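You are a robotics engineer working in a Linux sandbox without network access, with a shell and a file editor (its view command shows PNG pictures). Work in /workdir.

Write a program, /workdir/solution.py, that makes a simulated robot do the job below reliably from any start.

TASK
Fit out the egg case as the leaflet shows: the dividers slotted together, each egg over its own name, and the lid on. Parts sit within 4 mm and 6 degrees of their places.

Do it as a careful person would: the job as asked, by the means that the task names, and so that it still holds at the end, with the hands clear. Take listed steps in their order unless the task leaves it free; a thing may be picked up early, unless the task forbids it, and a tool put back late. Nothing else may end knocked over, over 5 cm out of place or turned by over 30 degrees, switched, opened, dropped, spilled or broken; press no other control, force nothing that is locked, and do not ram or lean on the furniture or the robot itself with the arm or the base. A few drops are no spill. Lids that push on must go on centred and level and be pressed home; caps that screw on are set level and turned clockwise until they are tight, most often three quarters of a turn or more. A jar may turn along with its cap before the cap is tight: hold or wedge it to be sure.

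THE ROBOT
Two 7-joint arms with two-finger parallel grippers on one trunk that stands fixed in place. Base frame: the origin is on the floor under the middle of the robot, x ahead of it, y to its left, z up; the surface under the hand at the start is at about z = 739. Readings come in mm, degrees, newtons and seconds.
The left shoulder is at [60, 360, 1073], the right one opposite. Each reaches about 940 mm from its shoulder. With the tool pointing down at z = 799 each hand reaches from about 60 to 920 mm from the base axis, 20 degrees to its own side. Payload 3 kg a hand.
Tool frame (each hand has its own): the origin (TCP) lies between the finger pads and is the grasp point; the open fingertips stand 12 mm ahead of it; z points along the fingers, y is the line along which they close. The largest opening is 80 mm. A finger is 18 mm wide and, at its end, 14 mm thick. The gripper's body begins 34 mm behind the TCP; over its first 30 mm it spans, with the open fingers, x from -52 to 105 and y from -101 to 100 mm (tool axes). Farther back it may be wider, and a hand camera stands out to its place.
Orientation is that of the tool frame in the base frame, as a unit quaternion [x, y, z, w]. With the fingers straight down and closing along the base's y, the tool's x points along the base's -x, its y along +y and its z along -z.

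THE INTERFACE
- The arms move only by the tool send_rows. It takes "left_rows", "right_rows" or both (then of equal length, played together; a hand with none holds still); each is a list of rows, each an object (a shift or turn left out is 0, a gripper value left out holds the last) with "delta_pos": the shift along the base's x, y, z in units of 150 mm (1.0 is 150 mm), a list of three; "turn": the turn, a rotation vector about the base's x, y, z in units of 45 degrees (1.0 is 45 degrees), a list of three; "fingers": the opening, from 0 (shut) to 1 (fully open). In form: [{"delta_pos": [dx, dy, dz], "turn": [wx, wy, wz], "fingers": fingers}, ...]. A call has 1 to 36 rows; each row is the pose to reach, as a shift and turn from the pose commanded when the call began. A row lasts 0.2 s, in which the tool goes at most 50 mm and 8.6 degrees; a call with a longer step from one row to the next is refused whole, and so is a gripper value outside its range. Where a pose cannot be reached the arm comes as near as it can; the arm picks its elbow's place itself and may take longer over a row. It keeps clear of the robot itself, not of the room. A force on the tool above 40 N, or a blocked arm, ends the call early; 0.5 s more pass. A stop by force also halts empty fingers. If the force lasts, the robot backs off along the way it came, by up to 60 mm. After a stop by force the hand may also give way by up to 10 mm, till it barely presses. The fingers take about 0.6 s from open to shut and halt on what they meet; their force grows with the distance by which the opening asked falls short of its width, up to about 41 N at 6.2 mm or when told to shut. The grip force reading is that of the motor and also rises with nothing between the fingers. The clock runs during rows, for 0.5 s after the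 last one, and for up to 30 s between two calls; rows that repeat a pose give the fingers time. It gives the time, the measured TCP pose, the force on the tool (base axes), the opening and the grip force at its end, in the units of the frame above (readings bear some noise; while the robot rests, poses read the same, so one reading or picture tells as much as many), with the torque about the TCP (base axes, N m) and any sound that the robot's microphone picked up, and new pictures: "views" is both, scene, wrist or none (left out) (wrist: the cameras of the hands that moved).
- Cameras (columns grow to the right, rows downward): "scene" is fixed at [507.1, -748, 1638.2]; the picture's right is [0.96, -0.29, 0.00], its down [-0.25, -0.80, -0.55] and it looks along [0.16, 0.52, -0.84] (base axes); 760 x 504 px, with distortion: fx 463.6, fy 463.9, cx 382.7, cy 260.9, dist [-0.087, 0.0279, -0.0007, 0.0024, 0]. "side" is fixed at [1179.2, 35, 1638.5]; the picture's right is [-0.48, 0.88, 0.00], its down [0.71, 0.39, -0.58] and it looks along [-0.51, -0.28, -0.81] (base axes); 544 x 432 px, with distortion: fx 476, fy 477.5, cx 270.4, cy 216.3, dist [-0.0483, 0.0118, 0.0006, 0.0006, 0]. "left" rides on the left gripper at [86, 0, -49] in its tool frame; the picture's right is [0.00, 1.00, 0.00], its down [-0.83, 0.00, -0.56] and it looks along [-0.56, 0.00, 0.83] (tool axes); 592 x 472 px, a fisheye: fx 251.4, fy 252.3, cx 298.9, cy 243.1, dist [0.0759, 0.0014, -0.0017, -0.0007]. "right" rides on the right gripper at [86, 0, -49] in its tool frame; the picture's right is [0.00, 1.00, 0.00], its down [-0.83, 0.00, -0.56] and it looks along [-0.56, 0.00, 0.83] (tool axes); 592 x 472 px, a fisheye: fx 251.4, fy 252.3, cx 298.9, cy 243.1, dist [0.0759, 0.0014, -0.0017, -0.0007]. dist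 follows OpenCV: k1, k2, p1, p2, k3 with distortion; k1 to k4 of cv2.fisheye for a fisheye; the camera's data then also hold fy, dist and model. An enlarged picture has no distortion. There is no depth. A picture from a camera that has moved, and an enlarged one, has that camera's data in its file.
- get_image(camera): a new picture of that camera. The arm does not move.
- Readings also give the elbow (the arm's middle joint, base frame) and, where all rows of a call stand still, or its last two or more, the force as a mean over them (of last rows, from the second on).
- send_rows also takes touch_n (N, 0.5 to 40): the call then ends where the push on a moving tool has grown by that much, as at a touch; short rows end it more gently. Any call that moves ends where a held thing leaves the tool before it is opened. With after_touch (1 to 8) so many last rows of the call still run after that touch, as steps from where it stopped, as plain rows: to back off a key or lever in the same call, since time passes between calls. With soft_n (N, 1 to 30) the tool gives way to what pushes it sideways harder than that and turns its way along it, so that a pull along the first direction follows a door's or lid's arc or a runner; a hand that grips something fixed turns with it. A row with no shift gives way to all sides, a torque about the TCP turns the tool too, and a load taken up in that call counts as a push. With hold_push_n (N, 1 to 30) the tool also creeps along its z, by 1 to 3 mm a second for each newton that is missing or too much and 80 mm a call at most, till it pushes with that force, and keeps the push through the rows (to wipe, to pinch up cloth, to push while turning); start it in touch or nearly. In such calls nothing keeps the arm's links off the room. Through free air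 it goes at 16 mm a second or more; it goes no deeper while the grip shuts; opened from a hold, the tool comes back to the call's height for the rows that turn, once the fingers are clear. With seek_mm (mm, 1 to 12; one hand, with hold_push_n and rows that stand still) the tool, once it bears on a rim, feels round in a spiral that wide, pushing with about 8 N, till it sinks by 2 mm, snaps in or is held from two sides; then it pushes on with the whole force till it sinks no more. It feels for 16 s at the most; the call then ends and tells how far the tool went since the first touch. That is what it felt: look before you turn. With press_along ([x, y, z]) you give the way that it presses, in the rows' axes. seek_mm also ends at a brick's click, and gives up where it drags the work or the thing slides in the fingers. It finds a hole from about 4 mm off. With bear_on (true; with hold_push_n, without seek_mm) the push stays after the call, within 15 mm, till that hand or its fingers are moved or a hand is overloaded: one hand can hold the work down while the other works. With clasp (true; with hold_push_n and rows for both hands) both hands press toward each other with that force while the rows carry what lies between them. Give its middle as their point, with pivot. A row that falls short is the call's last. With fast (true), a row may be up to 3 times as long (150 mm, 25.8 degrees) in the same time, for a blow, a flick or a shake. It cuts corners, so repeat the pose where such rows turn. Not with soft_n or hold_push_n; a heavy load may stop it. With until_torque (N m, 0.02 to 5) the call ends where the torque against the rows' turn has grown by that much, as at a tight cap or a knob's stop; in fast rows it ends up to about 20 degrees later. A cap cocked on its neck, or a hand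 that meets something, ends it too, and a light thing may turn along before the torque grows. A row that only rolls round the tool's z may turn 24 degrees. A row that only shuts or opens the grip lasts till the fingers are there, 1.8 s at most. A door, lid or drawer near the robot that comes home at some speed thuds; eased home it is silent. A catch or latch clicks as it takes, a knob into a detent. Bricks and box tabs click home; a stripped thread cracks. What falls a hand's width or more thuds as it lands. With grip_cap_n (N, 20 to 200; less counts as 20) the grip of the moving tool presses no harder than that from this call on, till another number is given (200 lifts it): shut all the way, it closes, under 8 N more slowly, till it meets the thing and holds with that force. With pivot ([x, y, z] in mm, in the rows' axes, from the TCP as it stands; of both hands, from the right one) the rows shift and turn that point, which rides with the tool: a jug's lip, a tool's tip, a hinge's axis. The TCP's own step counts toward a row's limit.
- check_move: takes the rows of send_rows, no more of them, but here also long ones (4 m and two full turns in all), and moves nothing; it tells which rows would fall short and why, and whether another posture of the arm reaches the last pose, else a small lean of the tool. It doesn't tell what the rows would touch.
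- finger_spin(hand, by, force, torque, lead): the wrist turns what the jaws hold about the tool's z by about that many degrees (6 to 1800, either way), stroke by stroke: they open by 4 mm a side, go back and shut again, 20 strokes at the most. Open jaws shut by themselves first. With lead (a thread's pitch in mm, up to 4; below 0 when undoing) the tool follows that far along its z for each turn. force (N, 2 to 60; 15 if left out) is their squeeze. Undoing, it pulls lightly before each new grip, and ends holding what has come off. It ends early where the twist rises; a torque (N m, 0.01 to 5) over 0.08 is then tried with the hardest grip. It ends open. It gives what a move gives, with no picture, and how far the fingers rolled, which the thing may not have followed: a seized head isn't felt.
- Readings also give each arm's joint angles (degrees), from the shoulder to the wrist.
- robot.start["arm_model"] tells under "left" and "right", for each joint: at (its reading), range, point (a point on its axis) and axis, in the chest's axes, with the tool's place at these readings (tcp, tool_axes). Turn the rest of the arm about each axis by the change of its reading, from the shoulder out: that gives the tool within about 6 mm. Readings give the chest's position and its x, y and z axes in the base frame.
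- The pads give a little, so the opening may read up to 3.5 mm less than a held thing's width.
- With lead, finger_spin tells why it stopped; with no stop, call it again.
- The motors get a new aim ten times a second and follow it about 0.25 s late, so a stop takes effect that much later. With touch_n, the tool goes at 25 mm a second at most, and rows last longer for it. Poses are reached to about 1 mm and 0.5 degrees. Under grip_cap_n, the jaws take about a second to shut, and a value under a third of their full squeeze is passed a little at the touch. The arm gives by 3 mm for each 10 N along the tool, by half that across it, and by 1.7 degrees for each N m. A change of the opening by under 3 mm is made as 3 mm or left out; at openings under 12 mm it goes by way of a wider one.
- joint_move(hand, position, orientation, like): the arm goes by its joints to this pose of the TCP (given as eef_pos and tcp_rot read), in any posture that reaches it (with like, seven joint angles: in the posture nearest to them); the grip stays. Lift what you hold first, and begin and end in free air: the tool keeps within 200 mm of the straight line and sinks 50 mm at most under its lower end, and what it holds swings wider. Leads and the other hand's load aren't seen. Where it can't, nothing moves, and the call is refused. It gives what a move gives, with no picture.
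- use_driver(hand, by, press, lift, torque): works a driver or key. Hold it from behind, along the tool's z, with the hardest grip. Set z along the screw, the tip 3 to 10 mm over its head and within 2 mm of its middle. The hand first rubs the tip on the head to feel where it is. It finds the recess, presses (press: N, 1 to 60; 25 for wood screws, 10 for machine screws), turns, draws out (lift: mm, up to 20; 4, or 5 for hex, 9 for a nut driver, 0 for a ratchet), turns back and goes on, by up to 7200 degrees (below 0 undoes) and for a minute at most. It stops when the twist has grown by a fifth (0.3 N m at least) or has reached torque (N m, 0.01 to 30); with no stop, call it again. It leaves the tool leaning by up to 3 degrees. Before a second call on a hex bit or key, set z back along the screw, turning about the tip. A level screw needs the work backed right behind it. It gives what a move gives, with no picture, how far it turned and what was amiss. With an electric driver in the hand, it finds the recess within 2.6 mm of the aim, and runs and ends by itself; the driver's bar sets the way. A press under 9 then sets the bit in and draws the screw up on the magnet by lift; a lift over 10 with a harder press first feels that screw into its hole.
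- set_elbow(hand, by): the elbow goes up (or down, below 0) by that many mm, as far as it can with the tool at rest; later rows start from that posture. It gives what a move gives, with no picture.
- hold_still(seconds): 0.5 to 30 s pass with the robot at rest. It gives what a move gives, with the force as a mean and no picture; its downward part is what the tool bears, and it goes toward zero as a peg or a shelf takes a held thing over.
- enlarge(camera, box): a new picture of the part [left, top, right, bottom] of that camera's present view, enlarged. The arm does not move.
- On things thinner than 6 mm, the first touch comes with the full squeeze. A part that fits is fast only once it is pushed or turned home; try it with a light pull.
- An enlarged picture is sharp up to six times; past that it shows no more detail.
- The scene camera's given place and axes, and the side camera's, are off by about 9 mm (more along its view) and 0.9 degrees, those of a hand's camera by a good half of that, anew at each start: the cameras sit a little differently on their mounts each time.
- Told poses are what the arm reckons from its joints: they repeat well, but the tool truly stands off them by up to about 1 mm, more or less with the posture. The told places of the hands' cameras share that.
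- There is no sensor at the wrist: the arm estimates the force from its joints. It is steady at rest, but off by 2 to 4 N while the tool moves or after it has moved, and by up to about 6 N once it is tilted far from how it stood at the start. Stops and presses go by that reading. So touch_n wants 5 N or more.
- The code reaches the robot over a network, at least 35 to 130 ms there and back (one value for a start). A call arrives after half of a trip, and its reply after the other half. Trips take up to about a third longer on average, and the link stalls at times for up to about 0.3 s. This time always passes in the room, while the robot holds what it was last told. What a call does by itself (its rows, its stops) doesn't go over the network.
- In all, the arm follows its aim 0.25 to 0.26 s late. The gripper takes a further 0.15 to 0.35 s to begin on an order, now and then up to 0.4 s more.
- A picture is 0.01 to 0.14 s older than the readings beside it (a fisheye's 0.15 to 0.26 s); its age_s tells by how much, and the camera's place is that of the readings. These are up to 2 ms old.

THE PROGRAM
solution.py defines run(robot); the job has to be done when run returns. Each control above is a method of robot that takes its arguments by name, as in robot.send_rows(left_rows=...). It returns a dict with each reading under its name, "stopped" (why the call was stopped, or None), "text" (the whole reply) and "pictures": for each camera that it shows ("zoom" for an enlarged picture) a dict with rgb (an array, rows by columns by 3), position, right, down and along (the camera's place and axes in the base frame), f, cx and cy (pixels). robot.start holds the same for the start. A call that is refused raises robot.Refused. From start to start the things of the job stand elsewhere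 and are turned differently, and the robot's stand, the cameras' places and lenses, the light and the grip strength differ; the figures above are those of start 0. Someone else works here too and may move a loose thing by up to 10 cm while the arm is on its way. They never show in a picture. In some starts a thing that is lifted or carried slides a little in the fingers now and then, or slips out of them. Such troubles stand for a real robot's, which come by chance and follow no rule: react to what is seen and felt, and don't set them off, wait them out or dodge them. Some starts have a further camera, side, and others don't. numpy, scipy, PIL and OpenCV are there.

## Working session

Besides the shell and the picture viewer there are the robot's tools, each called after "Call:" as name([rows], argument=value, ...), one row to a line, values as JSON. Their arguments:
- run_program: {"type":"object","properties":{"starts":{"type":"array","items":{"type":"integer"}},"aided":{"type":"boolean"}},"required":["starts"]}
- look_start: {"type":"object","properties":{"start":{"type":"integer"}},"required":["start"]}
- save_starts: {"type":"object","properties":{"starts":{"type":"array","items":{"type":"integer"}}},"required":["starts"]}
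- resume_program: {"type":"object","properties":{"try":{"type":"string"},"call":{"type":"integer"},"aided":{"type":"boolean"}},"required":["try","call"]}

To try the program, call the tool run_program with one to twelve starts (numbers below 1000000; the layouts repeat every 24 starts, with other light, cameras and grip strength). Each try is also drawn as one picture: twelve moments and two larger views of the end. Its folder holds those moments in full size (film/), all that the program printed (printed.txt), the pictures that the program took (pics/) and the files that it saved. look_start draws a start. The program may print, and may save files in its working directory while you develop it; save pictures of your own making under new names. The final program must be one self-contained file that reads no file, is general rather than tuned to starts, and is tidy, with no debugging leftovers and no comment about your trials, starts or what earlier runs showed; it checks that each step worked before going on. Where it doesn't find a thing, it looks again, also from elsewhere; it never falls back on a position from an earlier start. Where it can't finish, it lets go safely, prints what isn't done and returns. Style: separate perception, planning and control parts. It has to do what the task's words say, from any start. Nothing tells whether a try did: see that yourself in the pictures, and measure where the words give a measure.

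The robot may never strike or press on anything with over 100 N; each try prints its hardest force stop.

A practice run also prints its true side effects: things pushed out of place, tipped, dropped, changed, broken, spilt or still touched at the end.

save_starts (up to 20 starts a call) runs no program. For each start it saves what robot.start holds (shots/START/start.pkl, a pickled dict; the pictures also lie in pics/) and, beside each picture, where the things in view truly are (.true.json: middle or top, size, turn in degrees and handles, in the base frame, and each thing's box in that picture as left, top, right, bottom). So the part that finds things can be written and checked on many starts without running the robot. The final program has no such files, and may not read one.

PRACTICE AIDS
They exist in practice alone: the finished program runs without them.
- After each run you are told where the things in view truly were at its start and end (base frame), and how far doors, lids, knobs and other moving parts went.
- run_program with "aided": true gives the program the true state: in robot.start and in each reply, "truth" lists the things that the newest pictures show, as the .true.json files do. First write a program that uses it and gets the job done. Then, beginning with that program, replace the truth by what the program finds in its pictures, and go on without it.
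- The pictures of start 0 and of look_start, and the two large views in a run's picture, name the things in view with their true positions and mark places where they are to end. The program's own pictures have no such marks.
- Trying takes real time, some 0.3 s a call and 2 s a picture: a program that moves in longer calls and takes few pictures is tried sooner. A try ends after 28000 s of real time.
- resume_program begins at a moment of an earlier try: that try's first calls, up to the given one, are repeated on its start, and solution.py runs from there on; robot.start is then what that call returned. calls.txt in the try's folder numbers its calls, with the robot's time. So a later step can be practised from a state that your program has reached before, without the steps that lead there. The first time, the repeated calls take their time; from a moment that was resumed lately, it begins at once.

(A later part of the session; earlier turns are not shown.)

Call:
run_program(starts=[1,2,3,5,6,8,9,11,12,13,14,15], aided=true)

```text
start 1: the program ran to its end; ended at 37 s after 21 calls; force stops 0; side effects: none; picture: runs/007_start1/film.png
truly, at the start (base frame, mm): egg case middle [809.0, 87.0, 775.0], turned -75.0 degrees; long divider middle [781.0, -186.0, 767.0], turned -78.0 degrees; short divider middle [663.0, -211.0, 767.0], turned -78.0 degrees; short divider middle [702.0, -203.0, 767.0], turned -78.0 degrees; short divider middle [741.0, -194.0, 767.0], turned -78.0 degrees; boxed thrush egg middle [680.0, 151.0, 762.0], turned -75.0 degrees; boxed dove egg middle [899.0, 257.0, 764.0], turned -86.0 degrees; boxed plover egg middle [576.0, 350.0, 767.0], turned -77.0 degrees; boxed rook egg middle [763.0, 237.0, 766.0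], turned -75.0 degrees; boxed kestrel egg middle [798.0, 336.0, 766.0], turned -90.0 degrees; boxed grebe egg middle [614.0, 263.0, 765.0], turned -67.0 degrees; boxed nightjar egg middle [726.0, 482.0, 764.0], turned -70.0 degrees; boxed starling egg middle [564.0, 424.0, 763.0], turned -100.0 degrees; glazed lid middle [911.0, -212.0, 764.0], turned -90.0 degrees; divider rack middle [722.0, -198.0, 755.0], turned -78.0 degrees
truly, at the end (base frame, mm): egg case middle [809.0, 87.0, 775.0], turned -75.0 degrees; long divider middle [781.0, -186.0, 767.0], turned -78.0 degrees; short divider middle [663.0, -211.0, 767.0], turned -78.0 degrees; short divider middle [702.0, -203.0, 767.0], turned -78.0 degrees; short divider middle [741.0, -194.0, 767.0], turned -78.0 degrees; boxed thrush egg middle [680.0, 151.0, 762.0], turned -75.0 degrees; boxed dove egg middle [899.0, 257.0, 764.0], turned -86.0 degrees; boxed plover egg middle [576.0, 350.0, 767.0], turned -77.0 degrees; boxed rook egg middle [763.0, 237.0, 766.0], turned -75.0 degrees; boxed kestrel egg middle [798.0, 336.0, 766.0], turned -90.0 degrees; boxed grebe egg middle [614.0, 263.0, 765.0], turned -67.0 degrees; boxed nightjar egg middle [726.0, 482.0, 764.0], turned -70.0 degrees; boxed starling egg middle [564.0, 424.0, 763.0], turned -100.0 degrees; glazed lid middle [911.0, -212.0, 764.0], turned -90.0 degrees
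real 41.07667803764343

start 2: the program ran to its end; ended at 36 s after 21 calls; force stops 0; side effects: none; picture: runs/007_start2/film.png
truly, at the start (base frame, mm): egg case middle [803.0, 117.0, 763.0], turned -105.0 degrees; long divider middle [782.0, -238.0, 755.0], turned -88.0 degrees; short divider middle [662.0, -242.0, 755.0], turned -88.0 degrees; short divider middle [702.0, -241.0, 755.0], turned -88.0 degrees; short divider middle [742.0, -240.0, 755.0], turned -88.0 degrees; boxed thrush egg middle [709.0, 287.0, 751.0], turned -94.0 degrees; boxed dove egg middle [872.0, 307.0, 752.0], turned -119.0 degrees; boxed plover egg middle [592.0, 340.0, 756.0], turned -63.0 degrees; boxed rook egg middle [691.0, 355.0, 755.0], turned -82.0 degrees; boxed kestrel egg middle [794.0, 323.0, 754.0], turned -91.0 degrees; boxed grebe egg middle [612.0, 271.0, 754.0], turned -60.0 degrees; boxed nightjar egg middle [807.0, 479.0, 753.0], turned -86.0 degrees; boxed starling egg middle [577.0, 412.0, 752.0], turned -110.0 degrees; glazed lid middle [909.0, -212.0, 752.0], turned -92.0 degrees; divider rack middle [722.0, -240.0, 744.0], turned -88.0 degrees
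truly, at the end (base frame, mm): egg case middle [803.0, 117.0, 763.0], turned -105.0 degrees; long divider middle [782.0, -238.0, 755.0], turned -88.0 degrees; short divider middle [662.0, -242.0, 755.0], turned -88.0 degrees; short divider middle [702.0, -241.0, 755.0], turned -88.0 degrees; short divider middle [742.0, -240.0, 755.0], turned -88.0 degrees; boxed thrush egg middle [709.0, 287.0, 751.0], turned -94.0 degrees; boxed dove egg middle [872.0, 307.0, 752.0], turned -119.0 degrees; boxed plover egg middle [592.0, 340.0, 756.0], turned -63.0 degrees; boxed rook egg middle [691.0, 355.0, 755.0], turned -82.0 degrees; boxed kestrel egg middle [794.0, 323.0, 754.0], turned -91.0 degrees; boxed grebe egg middle [612.0, 271.0, 754.0], turned -60.0 degrees; boxed nightjar egg middle [807.0, 479.0, 753.0], turned -86.0 degrees; boxed starling egg middle [577.0, 412.0, 752.0], turned -110.0 degrees; glazed lid middle [909.0, -212.0, 752.0], turned -92.0 degrees; divider rack middle [722.0, -240.0, 744.0], turned -88.0 degrees
real 40.40482568740845

start 3: the program ran to its end; ended at 36 s after 21 calls; force stops 0; side effects: none; picture: runs/007_start3/film.png
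truly, at the start (base frame, mm): egg case middle [756.0, -90.0, 762.0], turned -110.0 degrees; long divider middle [717.0, -393.0, 754.0], turned -102.0 degrees; short divider middle [600.0, -367.0, 754.0], turned -102.0 degrees; short divider middle [639.0, -375.0, 754.0], turned -102.0 degrees; short divider middle [678.0, -384.0, 754.0], turned -102.0 degrees; boxed thrush egg middle [736.0, 108.0, 749.0], turned -73.0 degrees; boxed dove egg middle [872.0, 121.0, 751.0], turned -82.0 degrees; boxed plover egg middle [651.0, 197.0, 754.0], turned -89.0 degrees; boxed rook egg middle [736.0, 189.0, 753.0], turned -91.0 degrees; boxed kestrel egg middle [850.0, 198.0, 753.0], turned -68.0 degrees; boxed grebe egg middle [635.0, 39.0, 753.0], turned -95.0 degrees; boxed nightjar egg middle [795.0, 274.0, 751.0], turned -85.0 degrees; boxed starling egg middle [627.0, 268.0, 750.0], turned -70.0 degrees; glazed lid middle [857.0, -415.0, 751.0], turned -94.0 degrees; divider rack middle [658.0, -380.0, 742.0], turned -102.0 degrees
truly, at the end (base frame, mm): egg case middle [756.0, -90.0, 762.0], turned -110.0 degrees; long divider middle [717.0, -393.0, 754.0], turned -102.0 degrees; short divider middle [600.0, -367.0, 754.0], turned -102.0 degrees; short divider middle [639.0, -375.0, 754.0], turned -102.0 degrees; short divider middle [678.0, -384.0, 754.0], turned -102.0 degrees; boxed thrush egg middle [736.0, 108.0, 749.0], turned -73.0 degrees; boxed dove egg middle [872.0, 121.0, 751.0], turned -82.0 degrees; boxed plover egg middle [651.0, 197.0, 754.0], turned -89.0 degrees; boxed rook egg middle [736.0, 189.0, 753.0], turned -91.0 degrees; boxed kestrel egg middle [850.0, 198.0, 753.0], turned -68.0 degrees; boxed grebe egg middle [635.0, 39.0, 753.0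], turned -95.0 degrees; boxed nightjar egg middle [795.0, 274.0, 751.0], turned -85.0 degrees; boxed starling egg middle [627.0, 268.0, 750.0], turned -70.0 degrees; glazed lid middle [857.0, -415.0, 751.0], turned -94.0 degrees; divider rack middle [658.0, -380.0, 742.0], turned -102.0 degrees
real 37.70444869995117

start 5: the program ran to its end; ended at 36 s after 21 calls; force stops 0; side effects: none; picture: runs/007_start5/film.png
truly, at the start (base frame, mm): egg case middle [782.0, -35.0, 776.0], turned -66.0 degrees; long divider middle [748.0, -335.0, 768.0], turned -70.0 degrees; short divider middle [636.0, -377.0, 768.0], turned -70.0 degrees; short divider middle [673.0, -363.0, 768.0], turned -70.0 degrees; short divider middle [711.0, -349.0, 768.0], turned -70.0 degrees; boxed thrush egg middle [735.0, 142.0, 763.0], turned -90.0 degrees; boxed dove egg middle [810.0, 136.0, 765.0], turned -95.0 degrees; boxed plover egg middle [620.0, 256.0, 768.0], turned -91.0 degrees; boxed rook egg middle [719.0, 224.0, 767.0], turned -110.0 degrees; boxed kestrel egg middle [830.0, 261.0, 767.0], turned -56.0 degrees; boxed grebe egg middle [647.0, 144.0, 767.0], turned -89.0 degrees; boxed nightjar egg middle [824.0, 380.0, 765.0], turned -97.0 degrees; boxed starling egg middle [647.0, 374.0, 765.0], turned -69.0 degrees; glazed lid middle [910.0, -340.0, 765.0], turned -98.0 degrees; divider rack middle [692.0, -356.0, 756.0], turned -70.0 degrees
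truly, at the end (base frame, mm): egg case middle [782.0, -35.0, 776.0], turned -66.0 degrees; long divider middle [748.0, -335.0, 768.0], turned -70.0 degrees; short divider middle [636.0, -377.0, 768.0], turned -70.0 degrees; short divider middle [673.0, -363.0, 768.0], turned -70.0 degrees; short divider middle [711.0, -349.0, 768.0], turned -70.0 degrees; boxed thrush egg middle [735.0, 142.0, 763.0], turned -90.0 degrees; boxed dove egg middle [810.0, 136.0, 765.0], turned -95.0 degrees; boxed plover egg middle [620.0, 256.0, 768.0], turned -91.0 degrees; boxed rook egg middle [719.0, 224.0, 767.0], turned -110.0 degrees; boxed kestrel egg middle [830.0, 261.0, 767.0], turned -56.0 degrees; boxed grebe egg middle [647.0, 144.0, 767.0], turned -89.0 degrees; boxed nightjar egg middle [824.0, 380.0, 765.0], turned -97.0 degrees; boxed starling egg middle [647.0, 374.0, 765.0], turned -69.0 degrees; glazed lid middle [910.0, -340.0, 765.0], turned -98.0 degrees; divider rack middle [692.0, -356.0, 756.0], turned -70.0 degrees
real 33.74504470825195

start 6: the program ran to its end; ended at 37 s after 21 calls; force stops 0; side effects: none; picture: runs/007_start6/film.png
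truly, at the start (base frame, mm): egg case middle [726.0, 124.0, 760.0], turned -94.0 degrees; long divider middle [779.0, -125.0, 752.0], turned -66.0 degrees; short divider middle [669.0, -173.0, 752.0], turned -66.0 degrees; short divider middle [705.0, -157.0, 752.0], turned -66.0 degrees; short divider middle [742.0, -141.0, 752.0], turned -66.0 degrees; boxed thrush egg middle [702.0, 313.0, 747.0], turned -73.0 degrees; boxed dove egg middle [790.0, 339.0, 749.0], turned -101.0 degrees; boxed plover egg middle [599.0, 351.0, 752.0], turned -76.0 degrees; boxed rook egg middle [663.0, 380.0, 751.0], turned -77.0 degrees; boxed kestrel egg middle [787.0, 423.0, 751.0], turned -37.0 degrees; boxed grebe egg middle [586.0, 267.0, 751.0], turned -55.0 degrees; boxed nightjar egg middle [647.0, 464.0, 749.0], turned -30.0 degrees; boxed starling egg middle [520.0, 464.0, 748.0], turned -72.0 degrees; glazed lid middle [927.0, -173.0, 749.0], turned -77.0 degrees
truly, at the end (base frame, mm): egg case middle [726.0, 124.0, 760.0], turned -94.0 degrees; long divider middle [779.0, -125.0, 752.0], turned -66.0 degrees; short divider middle [669.0, -173.0, 752.0], turned -66.0 degrees; short divider middle [705.0, -157.0, 752.0], turned -66.0 degrees; short divider middle [742.0, -141.0, 752.0], turned -66.0 degrees; boxed thrush egg middle [702.0, 313.0, 747.0], turned -73.0 degrees; boxed dove egg middle [790.0, 339.0, 749.0], turned -101.0 degrees; boxed plover egg middle [599.0, 351.0, 752.0], turned -76.0 degrees; boxed rook egg middle [663.0, 380.0, 751.0], turned -77.0 degrees; boxed kestrel egg middle [787.0, 423.0, 751.0], turned -37.0 degrees; boxed grebe egg middle [586.0, 267.0, 751.0], turned -55.0 degrees; boxed nightjar egg middle [647.0, 464.0, 749.0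], turned -30.0 degrees; boxed starling egg middle [520.0, 464.0, 748.0], turned -72.0 degrees; glazed lid middle [927.0, -173.0, 749.0], turned -77.0 degrees
real 34.775107622146606

start 8: the program ran to its end; ended at 37 s after 21 calls; force stops 0; side effects: none; picture: runs/007_start8/film.png
truly, at the start (base frame, mm): egg case middle [733.0, 149.0, 778.0], turned -81.0 degrees; long divider middle [743.0, -105.0, 770.0], turned -78.0 degrees; short divider middle [625.0, -129.0, 770.0], turned -78.0 degrees; short divider middle [664.0, -121.0, 770.0], turned -78.0 degrees; short divider middle [704.0, -113.0, 770.0], turned -78.0 degrees; boxed thrush egg middle [592.0, 209.0, 765.0], turned -61.0 degrees; boxed dove egg middle [853.0, 271.0, 767.0], turned -86.0 degrees; boxed plover egg middle [551.0, 405.0, 770.0], turned -32.0 degrees; boxed rook egg middle [656.0, 336.0, 769.0], turned -90.0 degrees; boxed kestrel egg middle [739.0, 379.0, 769.0], turned -30.0 degrees; boxed grebe egg middle [541.0, 279.0, 769.0], turned -49.0 degrees; boxed nightjar egg middle [754.0, 552.0, 767.0], turned -86.0 degrees; boxed starling egg middle [495.0, 499.0, 766.0], turned -86.0 degrees; glazed lid middle [866.0, -80.0, 767.0], turned -74.0 degrees; divider rack middle [684.0, -117.0, 758.0], turned -78.0 degrees
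truly, at the end (base frame, mm): egg case middle [733.0, 149.0, 778.0], turned -81.0 degrees; long divider middle [743.0, -105.0, 770.0], turned -78.0 degrees; short divider middle [625.0, -129.0, 770.0], turned -78.0 degrees; short divider middle [664.0, -121.0, 770.0], turned -78.0 degrees; short divider middle [704.0, -113.0, 770.0], turned -78.0 degrees; boxed thrush egg middle [592.0, 209.0, 765.0], turned -61.0 degrees; boxed dove egg middle [853.0, 271.0, 767.0], turned -86.0 degrees; boxed plover egg middle [551.0, 405.0, 770.0], turned -32.0 degrees; boxed rook egg middle [656.0, 336.0, 769.0], turned -90.0 degrees; boxed kestrel egg middle [739.0, 379.0, 769.0], turned -30.0 degrees; boxed grebe egg middle [541.0, 279.0, 769.0], turned -49.0 degrees; boxed nightjar egg middle [754.0, 552.0, 767.0], turned -86.0 degrees; boxed starling egg middle [495.0, 499.0, 766.0], turned -86.0 degrees; glazed lid middle [866.0, -80.0, 767.0], turned -74.0 degrees
real 39.96128845214844

start 9: the program ran to its end; ended at 37 s after 21 calls; force stops 0; side effects: none; picture: runs/007_start9/film.png
truly, at the start (base frame, mm): egg case middle [782.0, 139.0, 763.0], turned -66.0 degrees; long divider middle [765.0, -129.0, 755.0], turned -86.0 degrees; short divider middle [645.0, -137.0, 755.0], turned -86.0 degrees; short divider middle [685.0, -134.0, 755.0], turned -86.0 degrees; short divider middle [725.0, -132.0, 755.0], turned -86.0 degrees; boxed thrush egg middle [683.0, 333.0, 750.0], turned -44.0 degrees; boxed dove egg middle [761.0, 311.0, 752.0], turned -69.0 degrees; boxed plover egg middle [535.0, 399.0, 755.0], turned -55.0 degrees; boxed rook egg middle [717.0, 464.0, 754.0], turned -57.0 degrees; boxed kestrel egg middle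 [767.0, 381.0, 754.0], turned -58.0 degrees; boxed grebe egg middle [606.0, 223.0, 753.0], turned -53.0 degrees; boxed nightjar egg middle [729.0, 541.0, 752.0], turned -36.0 degrees; boxed starling egg middle [507.0, 463.0, 751.0], turned -67.0 degrees; glazed lid middle [913.0, -109.0, 752.0], turned -62.0 degrees; divider rack middle [705.0, -133.0, 743.0], turned -86.0 degrees
truly, at the end (base frame, mm): egg case middle [782.0, 139.0, 763.0], turned -66.0 degrees; long divider middle [765.0, -129.0, 755.0], turned -86.0 degrees; short divider middle [645.0, -137.0, 755.0], turned -86.0 degrees; short divider middle [685.0, -134.0, 755.0], turned -86.0 degrees; short divider middle [725.0, -132.0, 755.0], turned -86.0 degrees; boxed thrush egg middle [683.0, 333.0, 750.0], turned -44.0 degrees; boxed dove egg middle [761.0, 311.0, 752.0], turned -69.0 degrees; boxed plover egg middle [535.0, 399.0, 755.0], turned -55.0 degrees; boxed rook egg middle [717.0, 464.0, 754.0], turned -57.0 degrees; boxed kestrel egg middle [767.0, 381.0, 754.0], turned -58.0 degrees; boxed grebe egg middle [606.0, 223.0, 753.0], turned -53.0 degrees; boxed nightjar egg middle [729.0, 541.0, 752.0], turned -36.0 degrees; boxed starling egg middle [507.0, 463.0, 751.0], turned -67.0 degrees; glazed lid middle [913.0, -109.0, 752.0], turned -62.0 degrees
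real 36.335267305374146

start 11: the program ran to its end; ended at 37 s after 21 calls; force stops 0; side effects: none; picture: runs/007_start11/film.png
truly, at the start (base frame, mm): egg case middle [756.0, 132.0, 770.0], turned -70.0 degrees; long divider middle [791.0, -160.0, 762.0], turned -69.0 degrees; short divider middle [679.0, -204.0, 762.0], turned -69.0 degrees; short divider middle [716.0, -189.0, 762.0], turned -69.0 degrees; short divider middle [754.0, -175.0, 762.0], turned -69.0 degrees; boxed thrush egg middle [717.0, 342.0, 757.0], turned -59.0 degrees; boxed dove egg middle [791.0, 323.0, 759.0], turned -67.0 degrees; boxed plover egg middle [635.0, 389.0, 762.0], turned -68.0 degrees; boxed rook egg middle [778.0, 403.0, 761.0], turned -82.0 degrees; boxed kestrel egg middle [836.0, 453.0, 761.0], turned -39.0 degrees; boxed grebe egg middle [593.0, 200.0, 761.0], turned -89.0 degrees; boxed nightjar egg middle [570.0, 374.0, 759.0], turned -79.0 degrees; boxed starling egg middle [591.0, 515.0, 758.0], turned -99.0 degrees; glazed lid middle [898.0, -125.0, 759.0], turned -81.0 degrees; divider rack middle [735.0, -182.0, 750.0], turned -69.0 degrees
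truly, at the end (base frame, mm): egg case middle [756.0, 132.0, 770.0], turned -70.0 degrees; long divider middle [791.0, -160.0, 762.0], turned -69.0 degrees; short divider middle [679.0, -204.0, 762.0], turned -69.0 degrees; short divider middle [716.0, -189.0, 762.0], turned -69.0 degrees; short divider middle [754.0, -175.0, 762.0], turned -69.0 degrees; boxed thrush egg middle [717.0, 342.0, 757.0], turned -59.0 degrees; boxed dove egg middle [791.0, 323.0, 759.0], turned -67.0 degrees; boxed plover egg middle [635.0, 389.0, 762.0], turned -68.0 degrees; boxed rook egg middle [778.0, 403.0, 761.0], turned -82.0 degrees; boxed kestrel egg middle [836.0, 453.0, 761.0], turned -39.0 degrees; boxed grebe egg middle [593.0, 200.0, 761.0], turned -89.0 degrees; boxed nightjar egg middle [570.0, 374.0, 759.0], turned -79.0 degrees; boxed starling egg middle [591.0, 515.0, 758.0], turned -99.0 degrees; glazed lid middle [898.0, -125.0, 759.0], turned -81.0 degrees
real 36.61094784736633

start 12: the program ran to its end; ended at 36 s after 21 calls; force stops 0; side effects: none; picture: runs/007_start12/film.png
truly, at the start (base frame, mm): egg case middle [786.0, 136.0, 773.0], turned -112.0 degrees; long divider middle [794.0, -143.0, 765.0], turned -77.0 degrees; short divider middle [677.0, -170.0, 765.0], turned -77.0 degrees; short divider middle [716.0, -161.0, 765.0], turned -77.0 degrees; short divider middle [755.0, -152.0, 765.0], turned -77.0 degrees; boxed thrush egg middle [706.0, 307.0, 760.0], turned -63.0 degrees; boxed dove egg middle [809.0, 323.0, 762.0], turned -68.0 degrees; boxed plover egg middle [580.0, 381.0, 765.0], turned -91.0 degrees; boxed rook egg middle [655.0, 380.0, 764.0], turned -98.0 degrees; boxed kestrel egg middle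 [740.0, 399.0, 764.0], turned -91.0 degrees; boxed grebe egg middle [594.0, 312.0, 764.0], turned -52.0 degrees; boxed nightjar egg middle [667.0, 492.0, 762.0], turned -57.0 degrees; boxed starling egg middle [510.0, 473.0, 761.0], turned -65.0 degrees; glazed lid middle [917.0, -133.0, 762.0], turned -91.0 degrees
truly, at the end (base frame, mm): egg case middle [786.0, 136.0, 773.0], turned -112.0 degrees; long divider middle [794.0, -143.0, 765.0], turned -77.0 degrees; short divider middle [677.0, -170.0, 765.0], turned -77.0 degrees; short divider middle [716.0, -161.0, 765.0], turned -77.0 degrees; short divider middle [755.0, -152.0, 765.0], turned -77.0 degrees; boxed thrush egg middle [706.0, 307.0, 760.0], turned -63.0 degrees; boxed dove egg middle [809.0, 323.0, 762.0], turned -68.0 degrees; boxed plover egg middle [580.0, 381.0, 765.0], turned -91.0 degrees; boxed rook egg middle [655.0, 380.0, 764.0], turned -98.0 degrees; boxed kestrel egg middle [740.0, 399.0, 764.0], turned -91.0 degrees; boxed grebe egg middle [594.0, 312.0, 764.0], turned -52.0 degrees; boxed nightjar egg middle [667.0, 492.0, 762.0], turned -57.0 degrees; boxed starling egg middle [510.0, 473.0, 761.0], turned -65.0 degrees; glazed lid middle [917.0, -133.0, 762.0], turned -91.0 degrees
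real 38.17409372329712

start 13: the program ran to its end; ended at 36 s after 21 calls; force stops 0; side effects: none; picture: runs/007_start13/film.png
truly, at the start (base frame, mm): egg case middle [729.0, 8.0, 765.0], turned -50.0 degrees; long divider middle [778.0, -317.0, 757.0], turned -93.0 degrees; short divider middle [658.0, -310.0, 757.0], turned -93.0 degrees; short divider middle [698.0, -312.0, 757.0], turned -93.0 degrees; short divider middle [738.0, -315.0, 757.0], turned -93.0 degrees; boxed thrush egg middle [728.0, 205.0, 753.0], turned -80.0 degrees; boxed dove egg middle [800.0, 219.0, 754.0], turned -75.0 degrees; boxed plover egg middle [660.0, 282.0, 757.0], turned -83.0 degrees; boxed rook egg middle [720.0, 300.0, 757.0], turned -89.0 degrees; boxed kestrel egg middle [779.0, 316.0, 756.0], turned -82.0 degrees; boxed grebe egg middle [601.0, 205.0, 756.0], turned -110.0 degrees; boxed nightjar egg middle [721.0, 373.0, 754.0], turned -79.0 degrees; boxed starling egg middle [582.0, 343.0, 754.0], turned -122.0 degrees; glazed lid middle [894.0, -262.0, 754.0], turned -82.0 degrees; divider rack middle [718.0, -313.0, 746.0], turned -93.0 degrees
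truly, at the end (base frame, mm): egg case middle [729.0, 8.0, 765.0], turned -50.0 degrees; long divider middle [778.0, -317.0, 757.0], turned -93.0 degrees; short divider middle [658.0, -310.0, 757.0], turned -93.0 degrees; short divider middle [698.0, -312.0, 757.0], turned -93.0 degrees; short divider middle [738.0, -315.0, 757.0], turned -93.0 degrees; boxed thrush egg middle [728.0, 205.0, 753.0], turned -80.0 degrees; boxed dove egg middle [800.0, 219.0, 754.0], turned -75.0 degrees; boxed plover egg middle [660.0, 282.0, 757.0], turned -83.0 degrees; boxed rook egg middle [720.0, 300.0, 757.0], turned -89.0 degrees; boxed kestrel egg middle [779.0, 316.0, 756.0], turned -82.0 degrees; boxed grebe egg middle [601.0, 205.0, 756.0], turned -110.0 degrees; boxed nightjar egg middle [721.0, 373.0, 754.0], turned -79.0 degrees; boxed starling egg middle [582.0, 343.0, 754.0], turned -122.0 degrees; glazed lid middle [894.0, -262.0, 754.0], turned -82.0 degrees; divider rack middle [718.0, -313.0, 746.0], turned -93.0 degrees
real 36.81761312484741

start 14: the program ran to its end; ended at 36 s after 21 calls; force stops 0; side effects: none; picture: runs/007_start14/film.png
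truly, at the start (base frame, mm): egg case middle [714.0, 118.0, 767.0], turned -93.0 degrees; long divider middle [767.0, -165.0, 759.0], turned -81.0 degrees; short divider middle [648.0, -184.0, 759.0], turned -81.0 degrees; short divider middle [688.0, -178.0, 759.0], turned -81.0 degrees; short divider middle [727.0, -172.0, 759.0], turned -81.0 degrees; boxed thrush egg middle [694.0, 291.0, 755.0], turned -66.0 degrees; boxed dove egg middle [849.0, 296.0, 756.0], turned -75.0 degrees; boxed plover egg middle [557.0, 352.0, 759.0], turned -47.0 degrees; boxed rook egg middle [779.0, 298.0, 759.0], turned -75.0 degrees; boxed kestrel egg middle [757.0, 357.0, 758.0], turned -70.0 degrees; boxed grebe egg middle [651.0, 365.0, 758.0], turned -43.0 degrees; boxed nightjar egg middle [734.0, 477.0, 756.0], turned -37.0 degrees; boxed starling egg middle [591.0, 468.0, 756.0], turned -96.0 degrees; glazed lid middle [876.0, -175.0, 756.0], turned -73.0 degrees
truly, at the end (base frame, mm): egg case middle [714.0, 118.0, 767.0], turned -93.0 degrees; long divider middle [767.0, -165.0, 759.0], turned -81.0 degrees; short divider middle [648.0, -184.0, 759.0], turned -81.0 degrees; short divider middle [688.0, -178.0, 759.0], turned -81.0 degrees; short divider middle [727.0, -172.0, 759.0], turned -81.0 degrees; boxed thrush egg middle [694.0, 291.0, 755.0], turned -66.0 degrees; boxed dove egg middle [849.0, 296.0, 756.0], turned -75.0 degrees; boxed plover egg middle [557.0, 352.0, 759.0], turned -47.0 degrees; boxed rook egg middle [779.0, 298.0, 759.0], turned -75.0 degrees; boxed kestrel egg middle [757.0, 357.0, 758.0], turned -70.0 degrees; boxed grebe egg middle [651.0, 365.0, 758.0], turned -43.0 degrees; boxed nightjar egg middle [734.0, 477.0, 756.0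], turned -37.0 degrees; boxed starling egg middle [591.0, 468.0, 756.0], turned -96.0 degrees; glazed lid middle [876.0, -175.0, 756.0], turned -73.0 degrees
real 38.16848826408386

start 15: the program ran to its end; ended at 35 s after 21 calls; force stops 0; side effects: none; picture: runs/007_start15/film.png
truly, at the start (base frame, mm): egg case middle [783.0, -57.0, 764.0], turned -78.0 degrees; long divider middle [698.0, -384.0, 756.0], turned -90.0 degrees; short divider middle [578.0, -385.0, 756.0], turned -90.0 degrees; short divider middle [618.0, -384.0, 756.0], turned -90.0 degrees; short divider middle [658.0, -384.0, 756.0], turned -90.0 degrees; boxed thrush egg middle [754.0, 125.0, 752.0], turned -66.0 degrees; boxed dove egg middle [826.0, 111.0, 753.0], turned -82.0 degrees; boxed plover egg middle [642.0, 228.0, 756.0], turned -94.0 degrees; boxed rook egg middle [819.0, 224.0, 756.0], turned -97.0 degrees; boxed kestrel egg middle [906.0, 110.0, 755.0], turned -48.0 degrees; boxed grebe egg middle [681.0, 123.0, 755.0], turned -102.0 degrees; boxed nightjar egg middle [811.0, 327.0, 753.0], turned -60.0 degrees; boxed starling egg middle [662.0, 315.0, 753.0], turned -96.0 degrees; glazed lid middle [883.0, -368.0, 753.0], turned -76.0 degrees; divider rack middle [638.0, -384.0, 744.0], turned -90.0 degrees
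truly, at the end (base frame, mm): egg case middle [783.0, -57.0, 764.0], turned -78.0 degrees; long divider middle [698.0, -384.0, 756.0], turned -90.0 degrees; short divider middle [578.0, -385.0, 756.0], turned -90.0 degrees; short divider middle [618.0, -384.0, 756.0], turned -90.0 degrees; short divider middle [658.0, -384.0, 756.0], turned -90.0 degrees; boxed thrush egg middle [754.0, 125.0, 752.0], turned -66.0 degrees; boxed dove egg middle [826.0, 111.0, 753.0], turned -82.0 degrees; boxed plover egg middle [642.0, 228.0, 756.0], turned -94.0 degrees; boxed rook egg middle [819.0, 224.0, 756.0], turned -97.0 degrees; boxed kestrel egg middle [906.0, 110.0, 755.0], turned -48.0 degrees; boxed grebe egg middle [681.0, 123.0, 755.0], turned -102.0 degrees; boxed nightjar egg middle [811.0, 327.0, 753.0], turned -60.0 degrees; boxed starling egg middle [662.0, 315.0, 753.0], turned -96.0 degrees; glazed lid middle [883.0, -368.0, 753.0], turned -76.0 degrees; divider rack middle [638.0, -384.0, 744.0], turned -90.0 degrees
real 42.25745701789856
```

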